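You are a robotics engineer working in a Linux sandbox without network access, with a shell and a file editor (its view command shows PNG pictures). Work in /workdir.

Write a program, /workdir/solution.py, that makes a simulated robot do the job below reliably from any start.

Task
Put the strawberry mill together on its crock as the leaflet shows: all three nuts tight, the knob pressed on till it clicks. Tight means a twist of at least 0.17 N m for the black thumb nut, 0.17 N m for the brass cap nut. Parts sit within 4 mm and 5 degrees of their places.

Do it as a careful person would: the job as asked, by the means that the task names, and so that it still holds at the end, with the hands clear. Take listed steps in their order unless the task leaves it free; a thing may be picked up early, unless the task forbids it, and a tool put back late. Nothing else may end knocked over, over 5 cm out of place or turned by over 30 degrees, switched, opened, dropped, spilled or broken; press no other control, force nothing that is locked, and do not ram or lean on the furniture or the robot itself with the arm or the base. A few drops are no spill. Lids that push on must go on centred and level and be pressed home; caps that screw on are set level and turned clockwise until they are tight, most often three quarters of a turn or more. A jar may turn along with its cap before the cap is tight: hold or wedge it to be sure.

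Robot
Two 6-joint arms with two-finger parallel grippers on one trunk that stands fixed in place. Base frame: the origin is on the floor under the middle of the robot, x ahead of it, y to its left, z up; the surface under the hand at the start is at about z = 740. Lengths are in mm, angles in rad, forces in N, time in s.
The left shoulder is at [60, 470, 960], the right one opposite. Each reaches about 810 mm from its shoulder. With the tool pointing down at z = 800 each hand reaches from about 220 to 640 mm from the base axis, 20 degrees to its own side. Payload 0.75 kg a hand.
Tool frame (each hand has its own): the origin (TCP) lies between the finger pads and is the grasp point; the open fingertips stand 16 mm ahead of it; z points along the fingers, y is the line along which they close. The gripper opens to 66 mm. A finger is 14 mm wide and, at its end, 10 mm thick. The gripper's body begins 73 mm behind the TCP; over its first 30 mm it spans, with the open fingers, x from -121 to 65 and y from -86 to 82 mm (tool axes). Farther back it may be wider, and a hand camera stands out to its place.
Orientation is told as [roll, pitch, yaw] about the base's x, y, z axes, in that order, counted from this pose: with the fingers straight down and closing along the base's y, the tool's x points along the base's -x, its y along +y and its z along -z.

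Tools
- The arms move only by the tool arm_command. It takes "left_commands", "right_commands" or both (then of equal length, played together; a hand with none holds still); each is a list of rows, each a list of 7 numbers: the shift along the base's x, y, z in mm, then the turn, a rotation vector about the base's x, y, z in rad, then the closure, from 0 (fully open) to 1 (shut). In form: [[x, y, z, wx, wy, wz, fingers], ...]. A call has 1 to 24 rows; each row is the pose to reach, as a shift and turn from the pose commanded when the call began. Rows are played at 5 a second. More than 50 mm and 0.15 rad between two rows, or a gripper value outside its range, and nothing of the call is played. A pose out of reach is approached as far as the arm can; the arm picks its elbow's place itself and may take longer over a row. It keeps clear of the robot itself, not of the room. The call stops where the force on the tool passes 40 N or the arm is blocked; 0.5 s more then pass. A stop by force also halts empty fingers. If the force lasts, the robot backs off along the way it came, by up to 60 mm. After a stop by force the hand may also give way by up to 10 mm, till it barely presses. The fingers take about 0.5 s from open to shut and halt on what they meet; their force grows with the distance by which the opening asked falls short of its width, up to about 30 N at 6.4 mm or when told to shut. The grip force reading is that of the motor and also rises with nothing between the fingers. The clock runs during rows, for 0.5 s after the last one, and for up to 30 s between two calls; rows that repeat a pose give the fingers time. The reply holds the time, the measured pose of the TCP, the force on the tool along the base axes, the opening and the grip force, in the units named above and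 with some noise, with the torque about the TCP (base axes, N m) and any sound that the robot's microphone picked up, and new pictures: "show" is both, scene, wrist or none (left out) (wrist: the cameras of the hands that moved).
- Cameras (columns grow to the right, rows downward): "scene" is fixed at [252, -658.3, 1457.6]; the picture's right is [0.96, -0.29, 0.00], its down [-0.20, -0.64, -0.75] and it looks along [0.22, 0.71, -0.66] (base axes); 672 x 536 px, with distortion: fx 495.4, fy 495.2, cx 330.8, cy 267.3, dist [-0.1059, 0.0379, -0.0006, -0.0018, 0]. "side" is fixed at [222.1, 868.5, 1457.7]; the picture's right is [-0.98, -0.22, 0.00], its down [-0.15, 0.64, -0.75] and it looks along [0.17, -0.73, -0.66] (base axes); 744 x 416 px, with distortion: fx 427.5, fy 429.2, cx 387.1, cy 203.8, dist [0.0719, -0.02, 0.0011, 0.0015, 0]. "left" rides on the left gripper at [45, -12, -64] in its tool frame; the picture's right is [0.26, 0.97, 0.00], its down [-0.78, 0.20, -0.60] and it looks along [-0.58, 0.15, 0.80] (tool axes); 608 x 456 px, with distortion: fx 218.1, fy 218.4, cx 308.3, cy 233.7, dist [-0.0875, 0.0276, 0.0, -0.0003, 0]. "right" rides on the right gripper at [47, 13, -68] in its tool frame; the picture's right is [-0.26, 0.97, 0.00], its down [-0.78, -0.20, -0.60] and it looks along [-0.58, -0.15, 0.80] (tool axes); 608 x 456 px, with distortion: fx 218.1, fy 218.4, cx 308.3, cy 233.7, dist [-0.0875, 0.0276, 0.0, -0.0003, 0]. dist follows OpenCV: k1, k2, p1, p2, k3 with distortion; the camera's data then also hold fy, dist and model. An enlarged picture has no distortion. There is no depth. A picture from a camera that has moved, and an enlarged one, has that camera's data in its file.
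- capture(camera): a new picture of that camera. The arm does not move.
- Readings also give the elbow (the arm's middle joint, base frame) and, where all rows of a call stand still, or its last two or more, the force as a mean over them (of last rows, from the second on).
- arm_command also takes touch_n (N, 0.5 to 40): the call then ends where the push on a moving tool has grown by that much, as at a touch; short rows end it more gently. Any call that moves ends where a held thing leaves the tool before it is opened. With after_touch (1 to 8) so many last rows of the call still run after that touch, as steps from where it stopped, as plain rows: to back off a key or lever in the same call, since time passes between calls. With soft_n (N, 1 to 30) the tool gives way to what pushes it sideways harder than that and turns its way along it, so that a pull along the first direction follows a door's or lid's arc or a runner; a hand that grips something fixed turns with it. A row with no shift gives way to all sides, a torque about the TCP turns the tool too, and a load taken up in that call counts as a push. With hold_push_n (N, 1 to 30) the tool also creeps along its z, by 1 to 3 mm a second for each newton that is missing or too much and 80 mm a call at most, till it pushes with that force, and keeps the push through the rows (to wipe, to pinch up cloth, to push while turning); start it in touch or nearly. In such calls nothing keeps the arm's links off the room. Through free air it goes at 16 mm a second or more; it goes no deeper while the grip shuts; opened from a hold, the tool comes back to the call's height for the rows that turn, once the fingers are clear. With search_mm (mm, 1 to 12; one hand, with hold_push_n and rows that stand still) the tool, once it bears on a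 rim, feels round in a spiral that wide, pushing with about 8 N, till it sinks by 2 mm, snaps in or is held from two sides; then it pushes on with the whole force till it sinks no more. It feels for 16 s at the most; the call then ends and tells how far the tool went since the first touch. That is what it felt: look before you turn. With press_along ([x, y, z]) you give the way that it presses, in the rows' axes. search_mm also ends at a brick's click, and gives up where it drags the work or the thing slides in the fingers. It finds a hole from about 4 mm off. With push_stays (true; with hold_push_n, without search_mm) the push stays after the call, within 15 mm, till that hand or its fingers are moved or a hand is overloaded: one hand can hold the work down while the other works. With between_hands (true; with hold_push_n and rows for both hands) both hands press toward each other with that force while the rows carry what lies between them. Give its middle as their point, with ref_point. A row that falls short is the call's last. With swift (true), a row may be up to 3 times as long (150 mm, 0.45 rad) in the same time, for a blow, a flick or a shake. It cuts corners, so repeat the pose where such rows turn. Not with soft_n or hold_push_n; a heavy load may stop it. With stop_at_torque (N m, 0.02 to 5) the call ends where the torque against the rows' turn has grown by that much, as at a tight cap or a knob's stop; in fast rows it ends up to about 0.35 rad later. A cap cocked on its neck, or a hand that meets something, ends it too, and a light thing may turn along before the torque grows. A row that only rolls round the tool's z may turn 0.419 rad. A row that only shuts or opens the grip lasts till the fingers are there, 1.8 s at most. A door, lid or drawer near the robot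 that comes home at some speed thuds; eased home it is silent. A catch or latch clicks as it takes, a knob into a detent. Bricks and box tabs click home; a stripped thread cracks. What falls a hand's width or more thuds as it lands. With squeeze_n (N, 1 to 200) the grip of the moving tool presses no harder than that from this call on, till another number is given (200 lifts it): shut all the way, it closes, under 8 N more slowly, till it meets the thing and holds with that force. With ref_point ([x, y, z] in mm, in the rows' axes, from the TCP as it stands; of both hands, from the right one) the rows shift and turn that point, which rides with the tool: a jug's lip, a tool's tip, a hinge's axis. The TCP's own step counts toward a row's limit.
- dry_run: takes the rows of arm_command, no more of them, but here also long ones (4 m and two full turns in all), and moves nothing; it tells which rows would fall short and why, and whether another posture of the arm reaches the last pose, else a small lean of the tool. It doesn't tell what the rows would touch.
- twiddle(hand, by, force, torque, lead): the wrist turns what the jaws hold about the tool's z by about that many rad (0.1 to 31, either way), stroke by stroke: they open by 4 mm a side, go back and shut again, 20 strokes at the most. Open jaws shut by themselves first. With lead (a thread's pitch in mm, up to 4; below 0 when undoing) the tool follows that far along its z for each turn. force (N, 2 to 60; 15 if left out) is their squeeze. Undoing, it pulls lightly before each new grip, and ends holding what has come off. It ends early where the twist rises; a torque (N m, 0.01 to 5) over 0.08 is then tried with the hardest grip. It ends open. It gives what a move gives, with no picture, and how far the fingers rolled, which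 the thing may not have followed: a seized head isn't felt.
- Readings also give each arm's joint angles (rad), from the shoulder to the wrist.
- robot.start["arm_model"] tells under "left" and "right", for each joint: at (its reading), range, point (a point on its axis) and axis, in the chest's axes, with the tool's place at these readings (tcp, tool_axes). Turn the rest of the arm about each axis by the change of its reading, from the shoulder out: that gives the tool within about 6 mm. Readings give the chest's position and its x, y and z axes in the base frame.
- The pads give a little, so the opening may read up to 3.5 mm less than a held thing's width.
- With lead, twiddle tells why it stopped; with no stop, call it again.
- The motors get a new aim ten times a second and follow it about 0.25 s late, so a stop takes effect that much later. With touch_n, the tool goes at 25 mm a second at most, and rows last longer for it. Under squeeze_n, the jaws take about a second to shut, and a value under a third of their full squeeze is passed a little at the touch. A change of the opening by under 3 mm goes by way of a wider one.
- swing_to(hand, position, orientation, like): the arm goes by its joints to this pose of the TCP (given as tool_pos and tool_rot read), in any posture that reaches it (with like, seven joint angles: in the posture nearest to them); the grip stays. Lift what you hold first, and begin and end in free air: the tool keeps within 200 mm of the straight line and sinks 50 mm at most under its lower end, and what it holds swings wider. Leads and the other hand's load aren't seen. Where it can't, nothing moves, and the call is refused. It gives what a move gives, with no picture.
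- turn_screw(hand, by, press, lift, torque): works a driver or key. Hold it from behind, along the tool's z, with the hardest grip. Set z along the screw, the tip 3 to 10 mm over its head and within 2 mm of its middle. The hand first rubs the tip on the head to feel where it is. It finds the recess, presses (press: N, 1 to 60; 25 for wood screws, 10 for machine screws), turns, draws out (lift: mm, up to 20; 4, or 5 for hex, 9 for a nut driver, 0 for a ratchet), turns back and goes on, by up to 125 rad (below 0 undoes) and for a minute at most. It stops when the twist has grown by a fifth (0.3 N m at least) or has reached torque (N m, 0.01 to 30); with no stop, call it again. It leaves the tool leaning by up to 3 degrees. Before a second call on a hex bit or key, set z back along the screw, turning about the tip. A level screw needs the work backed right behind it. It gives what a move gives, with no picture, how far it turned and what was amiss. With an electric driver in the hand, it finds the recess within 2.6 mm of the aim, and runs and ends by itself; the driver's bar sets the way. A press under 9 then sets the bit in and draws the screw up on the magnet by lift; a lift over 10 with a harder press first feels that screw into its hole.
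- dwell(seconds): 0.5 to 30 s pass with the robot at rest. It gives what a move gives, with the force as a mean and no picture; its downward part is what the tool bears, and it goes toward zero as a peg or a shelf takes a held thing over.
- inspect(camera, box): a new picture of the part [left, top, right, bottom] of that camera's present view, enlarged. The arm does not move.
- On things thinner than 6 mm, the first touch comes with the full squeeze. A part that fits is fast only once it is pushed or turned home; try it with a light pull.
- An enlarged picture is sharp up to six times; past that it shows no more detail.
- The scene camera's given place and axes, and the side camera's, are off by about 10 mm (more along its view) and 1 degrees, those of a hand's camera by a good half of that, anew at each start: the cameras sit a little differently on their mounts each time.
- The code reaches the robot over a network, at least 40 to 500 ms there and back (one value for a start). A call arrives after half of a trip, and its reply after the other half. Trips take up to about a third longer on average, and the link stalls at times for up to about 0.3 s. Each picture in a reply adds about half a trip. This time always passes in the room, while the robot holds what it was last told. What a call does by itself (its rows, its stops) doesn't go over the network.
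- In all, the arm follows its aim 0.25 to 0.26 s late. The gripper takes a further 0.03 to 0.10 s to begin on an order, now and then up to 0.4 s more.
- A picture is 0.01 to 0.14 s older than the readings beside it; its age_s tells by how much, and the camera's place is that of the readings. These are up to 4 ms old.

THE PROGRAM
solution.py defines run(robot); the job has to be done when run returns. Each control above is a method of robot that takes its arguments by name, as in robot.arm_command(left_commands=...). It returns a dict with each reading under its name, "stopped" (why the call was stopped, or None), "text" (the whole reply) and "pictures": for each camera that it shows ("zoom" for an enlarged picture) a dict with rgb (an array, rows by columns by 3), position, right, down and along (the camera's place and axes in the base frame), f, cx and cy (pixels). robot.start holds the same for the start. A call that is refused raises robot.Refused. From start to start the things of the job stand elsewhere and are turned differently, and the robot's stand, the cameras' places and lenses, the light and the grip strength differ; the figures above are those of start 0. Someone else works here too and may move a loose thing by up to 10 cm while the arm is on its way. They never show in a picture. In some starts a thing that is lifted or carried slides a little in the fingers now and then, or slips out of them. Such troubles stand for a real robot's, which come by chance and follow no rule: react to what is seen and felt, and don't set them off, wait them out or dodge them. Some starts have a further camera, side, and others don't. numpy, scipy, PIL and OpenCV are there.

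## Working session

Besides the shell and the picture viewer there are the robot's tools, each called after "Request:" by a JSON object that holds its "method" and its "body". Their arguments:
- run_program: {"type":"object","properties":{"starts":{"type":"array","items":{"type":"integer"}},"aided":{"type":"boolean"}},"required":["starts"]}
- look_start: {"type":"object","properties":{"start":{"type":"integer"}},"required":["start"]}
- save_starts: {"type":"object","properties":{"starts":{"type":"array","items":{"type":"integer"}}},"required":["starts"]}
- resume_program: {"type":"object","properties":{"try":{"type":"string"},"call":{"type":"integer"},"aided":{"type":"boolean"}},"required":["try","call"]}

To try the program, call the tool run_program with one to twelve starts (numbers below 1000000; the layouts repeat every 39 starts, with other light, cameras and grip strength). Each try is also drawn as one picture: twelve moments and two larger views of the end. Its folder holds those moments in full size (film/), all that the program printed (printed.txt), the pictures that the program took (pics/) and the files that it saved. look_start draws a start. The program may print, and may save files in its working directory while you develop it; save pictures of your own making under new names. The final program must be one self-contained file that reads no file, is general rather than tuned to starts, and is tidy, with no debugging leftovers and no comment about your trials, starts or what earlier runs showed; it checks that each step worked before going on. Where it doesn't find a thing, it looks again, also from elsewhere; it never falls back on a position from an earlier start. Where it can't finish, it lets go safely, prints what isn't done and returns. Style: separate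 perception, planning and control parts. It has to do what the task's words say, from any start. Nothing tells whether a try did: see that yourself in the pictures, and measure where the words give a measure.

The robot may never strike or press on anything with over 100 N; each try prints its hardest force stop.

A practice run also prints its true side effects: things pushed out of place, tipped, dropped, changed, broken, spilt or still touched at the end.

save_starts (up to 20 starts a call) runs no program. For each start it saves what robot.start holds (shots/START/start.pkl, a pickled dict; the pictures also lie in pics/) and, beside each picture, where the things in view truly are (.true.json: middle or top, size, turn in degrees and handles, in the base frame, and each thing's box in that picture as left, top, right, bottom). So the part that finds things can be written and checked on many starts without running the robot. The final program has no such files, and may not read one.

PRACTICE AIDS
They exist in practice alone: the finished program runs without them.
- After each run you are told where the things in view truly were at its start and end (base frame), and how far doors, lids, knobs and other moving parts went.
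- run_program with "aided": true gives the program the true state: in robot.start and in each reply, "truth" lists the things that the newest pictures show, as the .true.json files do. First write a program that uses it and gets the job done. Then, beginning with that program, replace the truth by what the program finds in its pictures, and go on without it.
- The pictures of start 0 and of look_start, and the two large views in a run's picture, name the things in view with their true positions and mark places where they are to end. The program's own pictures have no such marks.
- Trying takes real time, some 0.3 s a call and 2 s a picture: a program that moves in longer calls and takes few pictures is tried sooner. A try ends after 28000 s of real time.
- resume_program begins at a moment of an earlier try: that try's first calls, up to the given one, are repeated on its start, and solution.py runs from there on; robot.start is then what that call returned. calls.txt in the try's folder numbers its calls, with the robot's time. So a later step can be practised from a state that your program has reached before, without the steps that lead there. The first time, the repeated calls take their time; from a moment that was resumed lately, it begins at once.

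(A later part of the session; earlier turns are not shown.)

```bash
cd /workdir; cat src/40_plan.py
```

```text
# =============================================================================
# Planning
# =============================================================================

TRAY_FLOOR = 4.0
TIP = 16.0              # how far the fingertips stand ahead of the TCP
FULL_GAP = 66.0
SET_DOWN_RISE = 25.0
HOVER = 45.0            # how far from a grasp the hand stops to look
CROCK_RADIUS = 69.0
UPRIGHT_REACH = 552.0   # how far from its shoulder an upright hand can work on the mill
UPRIGHT = ('nut', 'second nut', 'cap', 'knob')      # the parts that only an upright hand can put on


class World:
    """Where everything stands."""

    def __init__(self):
        self.things = {}    # name -> Body; a held part is not among them
        self.table = None   # the edges of the table top, as line equations

    def put(self, name, frame):
        self.things[name] = Body(SHAPES[name], frame)

    def frame(self, name):
        return self.things[name].frame

    def others(self, *names):
        return [body for name, body in self.things.items() if name not in names]

    def support(self, point):
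        """The height of the table or the tray under a point."""
        trays = [body for name, body in self.things.items() if 'tray' in name]
        return TABLE + TRAY_FLOOR * any(np.all(np.abs(carry(inverse(t.frame), point)[:2]) < (160, 120)) for t in trays)

    def floor_plan(self, *without):
        """What stands up from the table or a tray, seen from above, as a search tree."""
        points = np.vstack([carry(b.frame, b.shape.cloud(5.0)) for b in self.others(*without)])
        return cKDTree(points[points[:, 2] > TABLE + TRAY_FLOOR + 4, :2])

    def move(self, names, move):
        for name in names:
            self.things[name] = self.things[name].moved(move)

    def clearance(self, cloud, without=(), most=20.0):
        """The least room left around some points, each with a radius."""
        points, radii = cloud[:, :3], cloud[:, 3]
        low, high, least = points.min(0), points.max(0), min(most, np.min(points[:, 2] - radii) - TABLE)
        for body in self.others(*without):
            tree = body.shape.surface()
            centre = carry(body.frame, (tree.mins + tree.maxes) / 2)
            if norm(centre - np.clip(centre, low, high)) < norm(tree.maxes - tree.mins) / 2 + most + radii.max():
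                least = min(least, np.min(body.distances(points, most + radii.max()) - radii))
        return least


def box_cloud(low, high, spacing):
    axes = [np.linspace(a, b, int((b - a) / spacing) + 2) for a, b in zip(low, high)]
    points = np.stack(np.meshgrid(*axes), -1).reshape(-1, 3)
    return points[np.any((points == low) | (points == high), axis=1)]


def with_radius(points, radius):
    return np.c_[points, np.broadcast_to(radius, len(points))]


def finger_cloud(shape):
    fine, coarse = shape.cloud(2.5), shape.cloud(6.0)
    return np.vstack([with_radius(fine[fine[:, 2] > -8], 0.4), with_radius(coarse[coarse[:, 2] <= -8], 2.0)])


FINGER_CLOUDS = {side: finger_cloud(shape) for side, shape in FINGERS.items()}
PALM_CLOUD = with_radius(np.vstack([box_cloud((-26, -86, -105), (26, 86, -73), 10),
                                    box_cloud((-121, -25, -115), (-26, 25, -73), 10),
                                    box_cloud((26, -32, -105), (65, 32, -66), 10),
                                    box_cloud((-32, -32, -230), (32, 32, -105), 16)]), 5.0)


def placed(frame, cloud):
    return np.c_[carry(frame, cloud[:, :3]), cloud[:, 3]]


def hand_cloud(gap):
    return np.vstack([PALM_CLOUD] + [cloud + (0, side * gap / 2, 0, 0) for side, cloud in FINGER_CLOUDS.items()])


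def forearm_cloud(arm, joints):
    elbow, _, wrist = arm.chain.forward(joints)[2][2:5]
    return with_radius(wrist + np.outer(np.arange(0, 200, 25), unit(elbow - wrist)), 38.0)


def part_cloud(name):
    shape = SHAPES[name]
    return with_radius(shape.cloud(max(3.0, 5 * shape.spacing)), 0.0)


def pointing(yaw, lean, sway=0.0):
    """The tool's axes when it leans out along a compass direction, its camera on the inner side."""
    return about_z(yaw) @ turn([sway, -lean, 0]) @ FINGERS_DOWN


class Grasp:
    """A way to hold a part: the tool's pose in the part's frame, and the part's width there."""

    def __init__(self, centre, yaw, lean, width, bite, cost=0.0, pad=2.5):
        axes = pointing(yaw, lean)
        lift = bite * (np.cos(lean) - 1) + 5 * abs(np.sin(lean))
        self.tool = pose(np.array(centre) + max(lift, 0) * UP - axes @ (pad, 0, TIP - bite), axes)
        self.width, self.lean, self.cost = width, lean, cost + 2.0 * lean ** 2


def grasps_of(name, upright=False):
    """The ways to hold a part that stands as it does in the mill."""
    around, both = np.arange(24) * 15 * DEG, (0, np.pi)
    leans = [0.0] if upright else np.array([0, 12, 24, 35, 43, 50]) * DEG
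    either = np.array([0, 12, 24, 35, 45, -12, -24]) * DEG
    if name == 'crock':
        return [Grasp((k * 91, 0, 102), yaw, lean, 43.8, 9) for k in (1, -1) for yaw in both for lean in either]
    if name == 'hopper':
        return [Grasp((k * STUD_X, 0, 54.4), yaw + np.pi / 2, lean, 5.8, 5)
                for k in (1, -1) for yaw in both for lean in either]
    if name == 'bar':
        return [Grasp((0, 0, 3), yaw, lean, 26, bite, 0.1 / bite) for yaw in both for lean in either for bite in (6, 2)]
    if name == 'crank':
        return ([Grasp((26, 0, 4.5), yaw, lean, 20.2, 3) for yaw in both for lean in either]
                + [Grasp((CRANK_ARM, 0, 17), yaw, lean, 8, 6, 2.5, 0) for yaw in around for lean in leans])
    height, width, bite = dict(sieve=(12, 11, 7), paddle=(42, 12, 10), nut=(9.5, 25, 4), cap=(11, 23, 5),
                               knob=(22, 22, 10))[name.split()[-1]]
    return [Grasp((0, 0, height), yaw, lean, width, bite, pad=2.5 * np.sin(lean)) for yaw in around for lean in leans]


CRANK_HOLD = Grasp((53, 0, 5.8), np.pi, 80 * DEG, 18.6, 6)


def strain(arm, joints):
    """How awkward a posture is."""
    wrist = carry(arm.chain.forward(joints)[0], (0, 0, -WRIST_TO_TCP))
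    return (max(0.0, norm(wrist - arm.shoulder) - 540) ** 2 / 4000 + 0.5 * joints[3] ** 2
            + 0.05 * joints[5] ** 2 + 3 * max(0.0, 0.7 - abs(joints[4])) ** 2 + 12 * max(0.0, joints[1] - 1.1))


class Station:
    """A pose at which an arm can open or shut its fingers on a part."""

    def __init__(self, arm, tool, above, opening, cost):
        self.arm, self.tool, self.above, self.opening, self.cost = arm, tool, above, opening, cost


class Transfer:
    """A part's way in one hand from where it is to a goal."""

    def __init__(self, name, grasp, pick, place, goal):
        self.name, self.grasp, self.pick, self.place, self.goal = name, grasp, pick, place, goal
        self.arm, self.cost = pick.arm, grasp.cost + pick.cost + place.cost


def within_reach(arm, tool):
    return norm(tool[:3, 3] - WRIST_TO_TCP * tool[:3, 2] - arm.shoulder) < ARM_STRETCH + 10


class Planner:
    """Chooses grasps, places and ways through the room."""

    def __init__(self, world, arms):
        self.world, self.arms = world, arms
        self.shunned = []   # how a hand stood when it failed with a part: name, arm and tool pose

    def station(self, arm, name, frame, grasp, rise=None, without=()):
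        """Check a grasp on a part at frame.  The hand comes along its fingers, or straight down from rise."""
        tool = frame @ grasp.tool
        above = tool @ pose((0, 0, -HOVER)) if rise is None else shifted(tool, rise * UP)
        postures = []
        for stop in (tool, above, shifted(tool, 25 * UP)):
            postures.append(arm.calibration.joints_for(stop))
            if postures[-1] is None:
                return None
        if self.world.clearance(forearm_cloud(arm, postures[0]), [name]) < 5:
            return None
        best, part = None, Body(SHAPES[name], frame)
        for extra in (22, 14, 8, 5):
            opening = min(grasp.width + extra, FULL_GAP)
            cloud = placed(tool, hand_cloud(opening))
            room = np.min(part.distances(cloud[:, :3], 12) - cloud[:, 3])
            around = self.world.clearance(cloud, [name, *without])
            if min(room, around) < 0.3:
                continue
            beside = self.world.clearance(cloud + (0, 0, 4, 0), [name, *without])
            cost = 0.3 * max(0.0, 4.5 - beside) ** 2 + (4 / extra) ** 2
            if best is None or cost < best.cost:
                best = Station(arm, tool, above, opening, cost)
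            if beside > 4.5:
                break
        if best is not None:
            best.cost += max(strain(arm, joints) for joints in postures)
            best.cost += 0.7 * sum(n == name and a is arm and norm(turn_of(inverse(t) @ tool)) < 10 * DEG for n, a, t in self.shunned)
        return best

    def transfer(self, name, start, goals, rise, upright=False, limit=np.inf, arms=None):
        """The best way to bring a part from start to one of the goals in one go, or None."""
        best = None
        for arm in arms or self.arms:
            places = {}
            for grasp in sorted(grasps_of(name, upright), key=lambda g: g.cost):
                if grasp.cost > limit:
                    break
                if not any(within_reach(arm, goal @ grasp.tool) for goal in goals):
                    continue
                pick = self.station(arm, name, start, grasp)
                for goal in goals if pick and grasp.cost + pick.cost < limit else ():
                    key = np.round(goal @ grasp.tool + 1e-4, 2).tobytes()
                    if key not in places:
                        places[key] = self.station(arm, name, goal, grasp, rise)
                    if places[key] and grasp.cost + pick.cost + places[key].cost < limit:
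                        best = Transfer(name, grasp, pick, places[key], goal)
                        limit = best.cost - 0.02
        return best

    def nearest(self, point):
        return min(self.arms, key=lambda arm: norm(point - arm.shoulder))

    def spots(self, name, arms, avoid):
        """Free places for a part, each in all its turns; first those that suit the arms and are far from some points."""
        world, footprint = self.world, part_cloud(name)[::7, :3]
        plan, avoid = world.floor_plan(name), cKDTree(np.array(avoid)[:, :2])
        grid = np.stack(np.meshgrid(np.arange(200, 700, 10), np.arange(-600, 600, 10), TABLE), -1).reshape(-1, 3)
        grid = grid[(inside(world.table, grid) > 35) & (plan.query(grid[:, :2])[0] > 28)]
        away = avoid.query(grid[:, :2])[0] - np.linalg.norm(footprint[:, :2], axis=1).max()
        cost = 1.5 * np.maximum(160 - away, 0) + np.maximum(50 - plan.query(grid[:, :2])[0], 0)
        for arm, weight in arms:
            distance = np.linalg.norm((grid - arm.shoulder)[:, :2], axis=1)
            cost = cost + weight * np.maximum(distance - 530, 0) + np.maximum(300 - distance, 0) + 0.02 * distance
        found = []
        for point in grid[away > 90][np.argsort(cost[away > 90])]:
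            if all(norm(point - other) > 35 for other in found):
                frames = [standing(*point[:2], world.support(point), yaw) for yaw in np.arange(12) * 30 * DEG]
                frames = [f for f in frames if plan.query(carry(f, footprint)[:, :2])[0].min() > 15
                          and inside(world.table, carry(f, footprint)).min() > 15]
                if frames:
                    found.append(point)
                    yield frames

    def relay(self, name, goals, rise, upright, limit=np.inf):
        """The first leg of the best way to bring a part to a goal by way of a free spot, or None."""
        start, best = self.world.frame(name), None
        giver, taker = self.nearest(start[:3, 3]), self.nearest(goals[0][:3, 3])
        spots = self.spots(name, [(giver, 1), (taker, 3 if upright else 1)], [self.world.frame('crock')[:3, 3]])
        for count, frames in enumerate(itertools.islice(spots, 10)):
            for choice in [[frame] for frame in frames] if name in ('bar', 'crank') else [frames]:
                second = self.transfer(name, choice[0], goals, rise, upright, limit, [taker])
                first = second and self.transfer(name, start, choice, SET_DOWN_RISE, limit=limit - second.cost)
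                if first:
                    best, limit = first, first.cost + second.cost - 0.1
            if best and (count > 1 or limit < 1.5):
                break
        return best

    def next_leg(self, name, goals, rise, upright):
        """The transfer that takes a part to one of the goals, or else to a spot from where that is easier."""
        direct = self.transfer(name, self.world.frame(name), goals, rise, upright, 6.0)
        if direct and direct.cost < 2.4:
            return direct
        by_spot = self.relay(name, goals, rise, upright, direct.cost + 0.5 if direct else np.inf)
        return by_spot or direct or self.relay(name, goals, rise, False)

    def aside(self, name, taker, avoid):
        """The best way to move a part away from some points, to where an arm can take it later; or None."""
        start, best = self.world.frame(name), None
        spots = self.spots(name, [(self.nearest(start[:3, 3]), 1), (taker, 2)], avoid)
        for frames in itertools.islice(spots, 10):
            best = self.transfer(name, start, frames, SET_DOWN_RISE, limit=best.cost - 1 if best else np.inf) or best
            if best and best.cost < 2.4:
                break
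        return best

    def resting_place(self, arm, avoid):
        """Where an arm can put down what it holds, and how far it may open there; at worst straight below."""
        grasp = copy.copy(grasps_of(arm.held)[0])
        grasp.tool, grasp.width = inverse(arm.grip), arm.gap + 1
        for frames in itertools.islice(self.spots(arm.held, [(arm, 3)], avoid), 30):
            places = [(frame, self.station(arm, arm.held, frame, grasp, SET_DOWN_RISE)) for frame in frames]
            if any(station for _, station in places):
                frame, station = min((place for place in places if place[1]), key=lambda place: place[1].cost)
                return frame, station.opening
        return shifted(arm.load, -35 * UP), arm.gap + 10

    def awkwardness(self, places, yaws, steps):
        """How ill a crock at these places and turns suits the screwing that is still to be done."""
        shoulders = np.array([arm.shoulder[:2] for arm in self.arms])

        def reach(points):
            distance = np.linalg.norm(points[..., None, :] - shoulders, axis=-1).min(-1)
            return (np.maximum(distance - 490, 0) / 50) ** 2 + 0.5 * np.maximum(distance - UPRIGHT_REACH, 0)

        cost = reach(places) + 0 * yaws
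        for name, side in (('nut', 1), ('second nut', -1)):
            if name in steps:
                stud = reach(places + side * STUD_X * np.stack([np.cos(yaws), np.sin(yaws)], -1))
                cost = cost + (stud if name == steps[0] else np.minimum(stud, 4))
        if 'cap' in steps:
            holder = shoulders[np.linalg.norm(places[..., None, :] - shoulders, axis=-1).argmax(-1)] - places
            off_bar = np.abs(wrap(np.arctan2(holder[..., 1], holder[..., 0]) - yaws, np.pi))
            cost = cost + (np.maximum(50 * DEG - off_bar, 0) / (20 * DEG)) ** 2
            cost = cost + (np.maximum(np.abs(np.linalg.norm(holder, axis=-1) - 690) - 80, 0) / 40) ** 2
        return cost

    def workplace(self, steps, mill):
        """The best pose to drag the crock to, with the parts in its way; None if it stands well enough."""
        world, start = self.world, self.world.frame('crock')
        here, yaws = start[:2, 3], yaw_of(start) + np.arange(-9, 9) * 10 * DEG
        small = [name for name in world.things if name.split()[-1] in LOOKS and name not in mill + ['hopper', 'bar']]
        grid = np.stack(np.meshgrid(np.arange(250, 620, 8.0), np.arange(-300, 300, 8.0)), -1).reshape(-1, 2)
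        grid = np.vstack([here, grid[inside(world.table, grid) > 78]])
        ways = here + (grid - here)[:, None] * np.linspace(0, 1, 12)[:, None]
        room = world.floor_plan(*mill, *small).query(ways)[0]
        free = room.min(1) >= min(CROCK_RADIUS + 6, room[0, 0] - 1)
        cost = 0.002 * np.linalg.norm(grid - here, axis=1) + (np.maximum(95 - room[:, -1], 0) / 25) ** 2
        blocking = {}
        for name in small:
            gaps = cKDTree(placed(world.frame(name), part_cloud(name))[:, :2]).query(ways)[0]
            blocking[name] = (gaps.min(1) < min(CROCK_RADIUS + 15, gaps[0, 0] - 1)) | (gaps[:, -1] < min(125, gaps[0, 0] - 1))
            cost += blocking[name] * (0.8 + 2 * (gaps[0, 0] < 110))
            cost += 0.3 * (grid[:, 1] * world.frame(name)[1, 3] < 0) * (name in UPRIGHT)
        cost = cost[:, None] + self.awkwardness(grid[:, None], yaws, steps) + 0.3 * np.abs(yaws - yaw_of(start))
        k, j = np.unravel_index(np.argmin(np.where(free[:, None], cost, np.inf)), cost.shape)
        log('workplace', grid[k], yaws[j] / DEG, cost[k, j], 'now', cost[0, 9], self.awkwardness(grid[k], yaws[j], steps))  #dev
        if cost[0, 9] < cost[k, j] + 1:
            return None
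        return standing(*grid[k], start[2, 3], yaws[j]), [name for name in small if blocking[name][k]]

    def drag(self, goal, mill):
        """The hold that takes the crock farthest on its way to a pose, or None."""
        start = self.world.frame('crock')
        way, best = difference(start, goal, start[:3, 3]), None
        for arm, grasp in itertools.product(self.arms, grasps_of('crock')):
            pick = self.station(arm, 'crock', start, grasp, without=mill)
            for share in (1, 0.8, 0.6, 0.4) if pick else ():
                end = move_about(start[:3, 3], share * way) @ start
                place = self.station(arm, 'crock', end, grasp, without=mill)
                if place and arm.line(end @ grasp.tool, start @ grasp.tool):
                    plan = Transfer('crock', grasp, pick, place, end)
                    plan.cost += 8 * (1 - share) - unit(grasp.tool[:2, 3] @ start[:2, :2].T) @ way[:2] / 200
                    best = plan if best is None or plan.cost < best.cost else best
                    break
        return best

    def crank_turn(self, arm, axis_frame):
        """The turn of the crank at which an arm can best hold it from the side."""
        shaft, bar = axis_frame[:3, 3], yaw_of(self.world.frame('bar'))
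        towards = bearing(arm.shoulder - shaft)

        def cost(yaw):
            stops = [standing(*shaft, yaw) @ CRANK_HOLD.tool @ pose((0, 0, -back)) for back in (0, 100)]
            return (abs(wrap(yaw - towards)) + 4 * max(0.0, 55 * DEG - abs(wrap(yaw - bar, np.pi)))
                    + 10 * any(arm.calibration.joints_for(tool) is None for tool in stops))
        return min(towards + spaced(45 * DEG, 5 * DEG), key=cost)

    def route(self, arm, goal):
        """Joint waypoints to a tool pose: up, across and down, no higher than need be.  None if there are none."""
        cloud = hand_cloud(arm.gap)
        if arm.held:
            cloud = np.vstack([cloud, placed(arm.grip, part_cloud(arm.held))])

        def room(joints):
            return self.world.clearance(np.vstack([placed(arm.calibration.tool(joints), cloud), forearm_cloud(arm, joints)]), most=16)

        def raised(tool, height):
            for inward in (0, 20, 40, 70) if height > 40 else (0,):
                pull = inward * unit((arm.shoulder - tool[:3, 3]) * (1, 1, 0))
                joints = arm.calibration.joints_for(shifted(tool, height * UP + pull))
                if joints is not None:
                    return joints
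            return None

        def passable(a, b, ends):
            span = difference(arm.calibration.tool(a), arm.calibration.tool(b), arm.calibration.tool(a)[:3, 3])
            length = norm(span[:3]) + 150 * np.abs(a - b).max()
            shares = np.linspace(0, 1, int(length / 18) + 2)
            for share in shares[np.argsort(np.abs(shares - 0.5))]:
                allowed = min(14, ends[0] + 0.2 * share * length, ends[1] + 0.2 * (1 - share) * length)
                if room(a + share * (b - a)) < allowed - 1:
                    return False
            return True

        end = arm.calibration.joints_for(goal)
        if end is None:
            return None
        rooms = room(arm.joints), room(end)
        for up, down in sorted(itertools.product((0, 25, 60, 100, 150, 200), repeat=2), key=sum):
            first, last = raised(arm.tool, up) if up else arm.joints, raised(goal, down) if down else end
            if (first is not None and last is not None
                    and passable(first, last, (14 if up else rooms[0], 14 if down else rooms[1]))
                    and (not up or passable(arm.joints, first, (rooms[0], min(14, rooms[0]))))
                    and (not down or passable(last, end, (min(14, rooms[1]), rooms[1])))):
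                return [first] * bool(up) + [last] * bool(down) + [end]
        return None

    def viewpoint(self, arm, point, distance=170.0, lean=10 * DEG, sway=0.0, roll=0.0):
        """A free tool pose from which the camera sees a point beyond the fingertips, or None."""
        for back, extra in itertools.product((0, 40, 80), np.arange(0, 60, 5) * DEG):
            axes = pointing(bearing(point - arm.shoulder), lean + extra, sway) @ about_z(-roll)
            tool = pose(point - axes @ (-10, arm.calibration.mount[1, 3], distance + back), axes)
            if arm.calibration.joints_for(tool) is not None and self.world.clearance(placed(tool, hand_cloud(FULL_GAP))) > 15:
                return tool
        return None

    def vantage(self, arm, bodies, blockers):
        """A tool pose nearby from which the held part leaves the camera a good view of some bodies."""
        cloud = np.vstack([hand_cloud(arm.gap), placed(arm.grip, part_cloud(arm.held))])
        room, best = min(self.world.clearance(placed(arm.tool, cloud)), 10), (np.inf, arm.tool)
        for aside, count, up in ((0, 1, 0), (35, 8, 10), (65, 8, 30)):
            for way in np.arange(count) * 2 * np.pi / count:
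                tool = shifted(arm.tool, aside * heading(way) + up * UP)
                if aside and (not arm.line(tool) or self.world.clearance(placed(tool, cloud)) < room):
                    continue
                held = [Body(SHAPES[arm.held], shifted(tool @ arm.grip, 4 * heading(k * np.pi / 2))) for k in range(4)]
                blur = vagueness(arm.lens_at(tool), bodies, fingers_at(tool, arm.gap) + held + blockers)
                best = min(best, (blur + aside / 300, tool), key=lambda found: found[0])
            if best[0] < 0.9:
                break
        log('vantage', best[0], (best[1] - arm.tool)[:3, 3].round())  #dev
        return best[1]
```

```bash
cd /workdir; cat src/50_arm.py src/60_skills.py
```

```text
# =============================================================================
# Control
# =============================================================================

class Setback(Exception):
    """A step did not go as planned."""


STIFFNESS = np.array([43, 265, 227, 10.4, 37, 10.4])        # of the joints, N m per rad
DROOP = np.array([0, 22, 11, 0, 0, 0]) * 1e-3               # how far each joint hangs below its aim
LEAST_STEP = np.array([0.3, 1.5, 1.5, 0.6, 0.3, 0.8]) * 1e-3


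class Friction:
    """How far each joint's aim must lead for it to move, learnt by a Kalman filter as the arm moves."""
    USUAL = np.array([4.5, 13, 5, 2.5, 1.5, 4.5]) * 1e-3
    SCATTER = np.array([0.8, 3, 4, 1, 4, 1]) * 1e-3

    def __init__(self):
        self.band = self.USUAL.copy()
        self.lead = np.zeros(6)
        self.doubt = np.array([np.diag([0.01, band / 3]) ** 2 for band in self.band])

    def forget(self):
        self.lead = np.zeros(6)
        self.doubt[:, 0, 0] += 0.02 ** 2

    def learn(self, last_leg, travel):
        """Take in a move through free air."""
        self.doubt[:, 0, 0] += (0.1 * self.SCATTER + 8 * travel * self.SCATTER) ** 2
        self.doubt[:, 1, 1] += (0.02 * self.band) ** 2
        for k in range(6):
            slid = abs(last_leg[k]) > 1.5 * self.SCATTER[k]
            if slid or abs(self.lead[k]) > self.band[k]:
                way = np.array([1, np.sign(last_leg[k] if slid else self.lead[k])])
                gain = self.doubt[k] @ way / (way @ self.doubt[k] @ way + self.SCATTER[k] ** 2)
                offset, wider = gain * (self.lead[k] - way[1] * self.band[k])
                self.lead[k] -= offset
                self.band[k] = np.clip(self.band[k] + wider, 0.4 * self.USUAL[k], 2.2 * self.USUAL[k])
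                self.doubt[k] -= np.outer(gain, way @ self.doubt[k])


class Link:
    """The robot, and its latest readings."""

    def __init__(self, robot):
        self.robot = robot
        self.readings = dict(robot.start)
        self.clicked = False    # whether a catch was heard since this was last cleared

    def call(self, control, **arguments):
        try:
            reply = getattr(self.robot, control)(**arguments)
        except self.robot.Refused as refusal:
            raise Setback(f'the robot refused a move ({refusal})') from refusal
        self.readings.update(reply)
        heard = str(reply.get('heard'))
        self.clicked = self.clicked or 'click' in heard or 'snap' in heard
        return reply


class Arm:
    """One arm, moved joint by joint so that friction and softness are allowed for."""

    def __init__(self, link, side):
        self.link, self.side = link, side
        start = link.robot.start
        chest = pose(start['chest position'], Rotation.from_matrix(np.transpose(start['chest axes'])).as_matrix())
        self.chain = Chain(start['arm_model'][side], chest)
        self.calibration = Calibration(self.chain)
        self.lens = Picture(start['pictures'][side])
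        self.calibration.note_mount(self.read_tool, self.lens.told)
        self.shoulder = self.chain.shoulder
        self.friction = Friction()
        self.closure = 0.0
        self.clear_view = None              # the pixels that the open fingers leave free
        self.held, self.grip = None, None   # the part in the fingers, and its pose in the tool's frame
        self.joints = self.reading('joint angles')[self.chain.used]
        self.take_readings()

    def reading(self, name):
        return np.array(self.link.readings[f'{self.side}_{name}'])

    @property
    def read_tool(self):
        return pose(self.reading('tool_pos'), Rotation.from_euler('xyz', self.reading('tool_rot')).as_matrix() @ FINGERS_DOWN)

    @property
    def tool(self):
        return self.calibration.tool(self.joints)

    @property
    def gap(self):
        return float(self.reading('finger_gap'))

    @property
    def load(self):
        """The pose of the held part."""
        return self.tool @ self.grip

    @property
    def roll(self):
        """The last joint's angle, counted anticlockwise as the hand's camera sees it."""
        return float(self.chain.roll_sign * self.joints[5])

    @property
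    def twist(self):
        """The clockwise torque that the last joint gives beyond its friction, in N m."""
        return float((-self.chain.roll_sign * self.friction.lead[5] - self.friction.band[5]) * STIFFNESS[5])

    def take_readings(self, read_tool=None):
        coarse = self.reading('joint angles')[self.chain.used]
        exact = self.chain.solve(self.read_tool if read_tool is None else read_tool, coarse)
        joints = coarse if exact is None else exact
        self.friction.lead = self.friction.lead + self.joints - joints
        self.joints = joints

    def lens_at(self, tool):
        """The hand's camera at a pose of the tool, to tell what it would see."""
        self.lens.frame = tool @ self.calibration.mount
        return self.lens

    def photograph(self, points=None):
        """A picture from the hand's camera, enlarged to some points if they are given."""
        if points is None:
            picture = Picture(self.link.call('capture', camera=self.side)['pictures'][self.side])
        else:
            size = np.array([self.lens.width, self.lens.height])
            pixels = np.clip(self.lens_at(self.tool).project(points), 0, size)
            half = np.maximum(np.ptp(pixels, axis=0) / 2 + 6, size / 12)
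            middle = np.clip((pixels.min(0) + pixels.max(0)) / 2, size / 12, size - size / 12)
            box = [int(v) for v in np.r_[np.maximum(middle - half, 0), np.minimum(middle + half, size)]]
            picture = Picture(self.link.call('inspect', camera=self.side, box=box)['pictures']['zoom'])
        self.calibration.note_mount(self.read_tool, picture.told)
        self.take_readings(picture.told @ inverse(self.calibration.told_mount))
        picture.side, picture.joints, picture.frame = self.side, self.joints, self.tool @ self.calibration.mount
        return picture

    def send(self, changes, free=True, step=40.0, **options):
        """Change the joints' aims by each of the given amounts in turn; True unless the robot stopped.

        A row moves the tool by step mm at the most, and the motion starts and ends gently.
        """
        start, before = self.joints - DROOP + self.friction.lead, self.joints
        corners = start + np.vstack([np.zeros(6), changes])
        path = np.vstack([corners[:1]] + [np.linspace(a, b, int(np.abs(a - b).max() / 0.05) + 2)[1:]
                                          for a, b in zip(corners, corners[1:])])
        frames = [self.chain.forward(joints)[0] for joints in path]
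        legs = [difference(a, b, a[:3, 3]) for a, b in zip(frames, frames[1:])]
        covered = np.cumsum([0] + [max(norm(d[:3]), norm(d[3:]) * min(step / 0.135, 300), 1e-6) for d in legs])
        marks = [0.0]
        while marks[-1] < covered[-1]:
            marks.append(marks[-1] + min(step, 10 + 0.8 * marks[-1], 1.5 + 0.55 * (covered[-1] - marks[-1])))
        aims = [self.chain.forward(np.array([np.interp(mark, covered, column) for column in path.T]))[0] for mark in marks]
        for first in range(0, len(aims) - 1, 24):
            base = aims[first]
            rows = [[*map(float, difference(base, aim, base[:3, 3])), self.closure] for aim in aims[first + 1:first + 25]]
            reply = self.link.call('arm_command', **{f'{self.side}_commands': rows}, **options)
            if reply['stopped']:
                break
        self.take_readings()
        moved = self.joints - before
        self.friction.lead = self.friction.lead + changes[-1]
        if reply['stopped']:
            self.friction.forget()
            if self.held and 'left the tool' in reply['stopped']:
                raise Setback(f'the {self.held} slipped out of the fingers')
        elif free:
            self.friction.learn(moved if len(changes) == 1 else moved - changes[-2] + np.sign(moved) * self.friction.band,
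                                np.abs(moved[:5]).max())
        return not reply['stopped']

    def follow(self, waypoints, force=None, **options):
        """Go through some joint readings, with the aims leading by the friction's band and by a force at the end."""
        changes, last = [], self.joints
        for joints in waypoints:
            effort = np.zeros(6) if force is None or joints is not waypoints[-1] else self.lead_for(force)
            way = joints - last + effort
            lead = np.sign(way) * self.friction.band * (np.abs(way) > LEAST_STEP)
            changes.append(joints - self.joints + effort + lead - self.friction.lead)
            last = joints
        return self.send(changes, **options)

    def line(self, goal, start=None):
        """Joint readings along the straight way to a tool pose, or None."""
        tool, joints = (self.tool, self.joints) if start is None else (start, self.calibration.joints_for(start))
        waypoints = []
        way = difference(tool, goal, tool[:3, 3])
        count = int(max(norm(way[:3]) / 30, norm(way[3:]) / 0.12)) + 1
        for k in range(count):
            joints = self.calibration.joints_for(move_about(tool[:3, 3], way * (k + 1) / count) @ tool, joints)
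            if joints is None or np.any(np.abs(joints - self.chain.limits.mean(1)) > np.ptp(self.chain.limits, axis=1) / 2):
                return None
            waypoints.append(joints)
        return waypoints

    def glide(self, goal, **options):
        waypoints = self.line(goal)
        return waypoints is not None and self.follow(waypoints, **options)

    def settle(self, goal, point=(0, 0, 12.0), within=0.4, height=1.5, tries=8):
        """Bring the tool to a pose, and a point that rides with it very near its place.

        The big joints stick, so the wrist alone makes up the last millimetres.
        """
        wrist = (0, 0, -WRIST_TO_TCP)
        for _ in range(tries):
            tool = self.tool
            centre = carry(tool, point)
            error = difference(tool, goal, centre)
            if norm(carry(goal, wrist)[:2] - carry(tool, wrist)[:2]) > 2.5 + within or abs(error[2]) > height:
                self.glide(goal, step=15)
            elif norm(error[:2]) > within or abs(error[5]) > 0.2 * DEG + within / 100:
                weights = np.array([1, 1, 0.2, 10, 10, 100])
                jacobian = self.chain.jacobian(self.joints, centre)[:, 3:] * weights[:, None]
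                change = np.linalg.solve(jacobian.T @ jacobian + 10 ** 2 * np.eye(3), jacobian.T @ (error * weights))
                self.follow([self.joints + np.r_[0, 0, 0, change]])
            else:
                return True
        return False

    def lead_for(self, force):
        """How far the aims must run ahead of the joints for the tool to push with a force."""
        return self.chain.jacobian(self.joints, self.tool[:3, 3])[:3].T @ force / 1000 / STIFFNESS

    def ease(self):
        """Stop pushing on whatever the tool touches."""
        return self.follow([self.joints], free=False, step=10)

    def roll_by(self, angle, fast=False, **options):
        """Turn the last joint's aim alone; whatever push the other joints give stays."""
        if fast:
            options.update(step=120, swift=True)
        return self.send([np.eye(6)[5] * self.chain.roll_sign * angle], free=False, **options)

    def roll_to(self, angle, **options):
        return self.roll_by(angle - self.roll - self.chain.roll_sign * self.friction.lead[5], **options)

    def swing(self, joints):
        """Let the robot take the arm to some joint readings, even through the straight wrist."""
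        tool, like = self.chain.forward(joints)[0], self.reading('joint angles')
        like[self.chain.used] = joints
        angles = Rotation.from_matrix(tool[:3, :3] @ FINGERS_DOWN).as_euler('xyz')
        reply = self.link.call('swing_to', hand=self.side, position=tool[:3, 3].tolist(), orientation=angles.tolist(),
                               like=like.tolist())
        self.take_readings()
        self.friction.forget()
        return not reply['stopped']

    def set_gap(self, gap, **options):
        self.closure = float(np.clip(1 - gap / FULL_GAP, 0, 1))
        self.send([np.zeros(6)], free=False, **options)


# =============================================================================
# Skills: moving, looking and holding
# =============================================================================

GOOD_FIT, POOR_FIT = 0.45, 0.28
# How far a part may have moved in the fingers: on its way, and since a look a moment ago.
SLIDE, SLIGHT_SLIDE = Doubt(4, 3, 5 * DEG, 5 * DEG), Doubt(3, 2, 2 * DEG, 2 * DEG)


def levelled(name, frame):
    """The pose of a part with a slight tilt taken out, about the same middle."""
    if tilt_of(frame) > (5 if name in ('crank', 'bar', 'hopper') else 8) * DEG:
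        return frame
    return turned_about(frame, carry(frame, SHAPES[name].middle), turn_between(frame[:3, 2], UP))


class Workshop:
    """The two arms in their world, and the skills that all steps share."""

    def __init__(self, robot):
        self.link = Link(robot)
        self.arms = [Arm(self.link, side) for side in ('left', 'right')]
        self.world = World()
        self.planner = Planner(self.world, self.arms)
        self.mill = ['crock']   # the parts that have been put together
        self.missing = {}       # parts that are not where they were, with the last place at which they were seen

    def other(self, arm):
        return self.arms[arm is self.arms[0]]

    def travel(self, arm, goal):
        if arm.shoulder[1] * (goal[1, 3] - arm.shoulder[1] / 2) < 0:
            self.park(self.other(arm))
        waypoints = self.planner.route(arm, goal)
        if waypoints is None:
            raise Setback('there is no free way for the hand')
        for joints in waypoints:
            if not arm.follow([joints]):
                raise Setback('the hand met something on its way')

    def park(self, arm):
        outward = 0.1 * np.sign(arm.shoulder[1])
        rest = pose(arm.shoulder + 260 * heading(outward) + 50 * UP, pointing(outward, 0.1))
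        if arm.joints[4] < 0:
            joints = arm.calibration.joints_for(rest)
            arm.follow([joints * (1, 1, 1, 0, 0, 0) - (0, 0, 0, 0, 0.4, 0)])
            arm.swing(joints)
        if norm(arm.tool[:3, 3] - rest[:3, 3]) > 40:
            self.travel(arm, rest)

    def sight(self, arm, bodies, doubt, blockers=(), picture=None):
        """Take a close picture of some bodies and find them in it."""
        if picture is None:
            points = np.vstack([carry(b.frame, b.shape.edges[::5, :3]) for b in bodies])
            if doubt.yaw > 1 and bodies[0].shape.period:
                middle = bodies[0].middle if doubt.pivot is None else doubt.pivot
                points = np.vstack([(points - middle) @ about_z(k) + middle for k in range(6)])
            picture = arm.photograph(np.vstack([points + way for way in np.vstack([np.eye(3), -np.eye(3)]) * doubt.shift]))
        fit = locate(picture, bodies, fingers_at(arm.tool, arm.gap) + list(blockers), doubt)
        fit.picture = picture
        return fit

    def in_view(self, arm, *without):
        """What may hide something from an arm's camera, apart from its fingers."""
        held = [Body(SHAPES[arm.held], arm.load)] if arm.held else []
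        return held + [self.world.things[name] for name in self.mill if name not in without and name in self.world.things]

    def lose(self, name):
        self.missing[name] = self.world.frame(name)[:3, 3]
        raise Setback(f'the {name} is not where it was')

    def mill_in_view(self, arm):
        """The mill's large parts, which tell its pose, and what may hide them."""
        names = [name for name in self.mill if name in ('hopper', 'bar')] or ['crock']
        return [self.world.things[name] for name in names], self.in_view(arm, *names)

    def look_at_mill(self, arm, doubt):
        """Bring the mill's pose up to date, from aside if a held part is in the way."""
        if arm.held:
            bodies, blockers = self.mill_in_view(arm)
            arm.glide(self.planner.vantage(arm, bodies, blockers[1:]), step=20)
        bodies, blockers = self.mill_in_view(arm)
        fit = self.sight(arm, bodies, doubt, blockers)
        if fit.score < POOR_FIT + 0.05:
            fit = max(fit, self.sight(arm, bodies, Doubt(25, 8, 1.5 * DEG, 12 * DEG), blockers), key=lambda f: f.score)
        if fit.score < POOR_FIT:
            self.lose('crock')
        self.world.move(self.mill, fit.move)

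    def glance_at_mill(self, arm):
        """Correct the mill's place by what little of it shows from here."""
        bodies, blockers = self.mill_in_view(arm)
        fit = self.sight(arm, bodies, Doubt(3, 2, 0.7 * DEG, 0.1 * DEG), blockers)
        if fit.score > POOR_FIT + 0.05 and fit.count > 100:
            self.world.move(self.mill, fit.move)

    def close_in(self, name, grasp, station):
        """Bring the open fingers round a part, steering by pictures."""
        arm = station.arm
        self.park(self.other(arm))
        arm.set_gap(station.opening)
        self.travel(arm, station.above)
        for doubt, back in ((Doubt(14, 7, 3 * DEG, 6 * DEG), 14), (Doubt(4, 3, 1.5 * DEG, 2 * DEG), 0)):
            if name == 'crock':
                self.look_at_mill(arm, doubt)
            else:
                fit = self.sight(arm, [self.world.things[name]], doubt, self.in_view(arm))
                if fit.score < (GOOD_FIT - 0.07 if back else POOR_FIT):
                    self.lose(name)
                self.world.put(name, levelled(name, fit.move @ self.world.frame(name)))
            goal = self.world.frame(name) @ grasp.tool @ pose((0, 0, -back))
            arm.settle(goal, within=1.5 if back else 0.8, height=3 if back else 1.0)
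            log('at', back, (difference(arm.tool, goal, goal[:3, 3]) * SIX).round(1))  #dev
        arm.set_gap(0)
        log('shut', arm.gap, grasp.width)  #dev
        if not -4.5 < arm.gap - grasp.width < 3:
            arm.set_gap(station.opening)
            arm.glide(station.above, step=15)
            self.lose(name)

    def pick(self, transfer):
        arm, name = transfer.arm, transfer.name
        self.close_in(name, transfer.grasp, transfer.pick)
        arm.held, arm.grip = name, inverse(arm.tool) @ self.world.things.pop(name).frame
        arm.glide(shifted(arm.tool, 25 * UP), step=15)
        self.check_grip(arm, SLIDE)

    def check_grip(self, arm, doubt):
        """See how the held part sits in the fingers."""
        tool, held = arm.tool, Body(SHAPES[arm.held], arm.load)
        fit = self.sight(arm, [held], doubt)
        if fit.score < 0.4:
            fit = max(fit, self.sight(arm, [held], Doubt(15, 10, 20 * DEG, 8 * DEG)), key=lambda f: f.score)
        if fit.score < POOR_FIT or arm.gap < 2:
            raise Setback(f'the {arm.held} is not in the fingers')
        arm.grip = inverse(arm.tool) @ fit.move @ tool @ arm.grip
        log('grip', arm.gap, arm.grip[:3, 3], (arm.load[:2, 2] / DEG).round(1))  #dev

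    def height(self, arm, seat):
        """How far the held part is above its seat."""
        return float((inverse(seat) @ arm.load)[2, 3])

    def hover(self, arm, seat, height, within):
        arm.settle(seat @ pose((0, 0, height)) @ inverse(arm.grip), arm.grip[:3, 3], within)
        log('hover', err(arm, seat))  #dev

    def lower(self, arm, seat, force=3.0, step=5.0, depth=6.0):
        """Lower the held part towards its seat till it rests on something; give its height."""
        pressing = False
        while True:
            before = self.height(arm, seat)
            goal = seat @ pose((0, 0, before - (1.5 if pressing else step))) @ inverse(arm.grip)
            arm.glide(goal, step=8, free=False, force=-force * UP if pressing else None)
            height = self.height(arm, seat)
            log('down', pressing, err(arm, seat), arm.reading('contact_force').round())  #dev
            if (pressing and before - height < 0.7) or height < -depth:
                return height
            pressing = before - height < step / 2

    def set_down(self, arm, goal, opening):
        self.travel(arm, shifted(goal, SET_DOWN_RISE * UP) @ inverse(arm.grip))
        self.check_grip(arm, SLIDE)
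        arm.glide(shifted(goal, 5 * UP) @ inverse(arm.grip), step=12)
        self.lower(arm, goal, 1.5)
        self.release(arm, opening, levelled(arm.held, arm.load))

    def release(self, arm, opening, frame):
        arm.ease()
        self.world.put(arm.held, frame)
        arm.held = None
        arm.set_gap(opening)
        arm.glide(shifted(arm.tool, 12 * UP) @ pose((0, 0, -20)), step=15)

    def withdraw(self, arm):
        """Take a hand away from whatever it is near or grips."""
        arm.ease()
        if arm.closure == 1:
            arm.set_gap(arm.gap + 16)
        if arm.joints[4] < 0:
            for back in (100, 50):
                if arm.glide(shifted(arm.tool @ pose((0, 0, -back)), 0.4 * back * UP), step=20):
                    break
            self.park(arm)
        elif arm.tool[2, 3] < TABLE + 220:
            arm.glide(shifted(arm.tool, 15 * UP) @ pose((0, 0, -25)), step=15)

    def put_away(self, arm):
        """Put a held part down in a free place, or note that it has left the fingers."""
        name = arm.held
        arm.set_gap(0)
        if arm.gap < 2:
            self.missing[name], arm.held = arm.load[:3, 3], None
            return
        arm.ease()
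        arm.glide(shifted(arm.tool, 30 * UP), step=12)
        with contextlib.suppress(Setback):
            self.check_grip(arm, SLIDE)
        crock, doubt = self.world.frame('crock')[:3, 3], 100 * ('crock' in self.missing)
        goal, opening = self.planner.resting_place(arm, [crock + doubt * heading(k * np.pi / 4) for k in range(8)])
        self.travel(arm, shifted(goal, 35 * UP) @ inverse(arm.grip))
        self.lower(arm, goal, 1.5)
        self.release(arm, opening, levelled(name, arm.load))

    def shift(self, transfer):
        """Move a part to another place on the table."""
        log('shift', transfer.name, transfer.arm.side, transfer.cost, transfer.goal[:3, 3])  #dev
        self.pick(transfer)
        self.set_down(transfer.arm, transfer.goal, transfer.place.opening)

    def drag(self, plan):
        """Drag the crock, with what is on it, by one of its ears."""
        arm = plan.arm
        self.close_in('crock', plan.grasp, plan.pick)
        start, hold = self.world.frame('crock'), arm.tool
        way = difference(start, plan.goal, start[:3, 3]) * (1, 1, 0, 0, 0, 1)
        count = int(max(norm(way[:2]) / 20, abs(way[5]) / 0.1)) + 1
        for share in [*np.linspace(0, 1, count + 1)[1:], 1, 1]:
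            joints = arm.calibration.joints_for(move_about(start[:3, 3], share * way) @ hold, arm.joints)
            if joints is None or not arm.send([joints - arm.joints], free=False, step=10) or arm.gap < 35:
                break
            log('drag', share, (difference(arm.tool, move_about(start[:3, 3], share * way) @ hold, arm.tool[:3, 3]) * SIX).round(1), arm.gap)  #dev
        arm.ease()
        end = arm.tool @ inverse(hold) @ start
        self.world.move(self.mill, standing(*end[:2, 3], start[2, 3], yaw_of(end)) @ inverse(start))
        arm.set_gap(FULL_GAP)
        arm.glide(arm.tool @ pose((0, 0, -50)), step=20)
        self.look_at_mill(arm, Doubt(25, 5, 1.5 * DEG, 20 * DEG))
```

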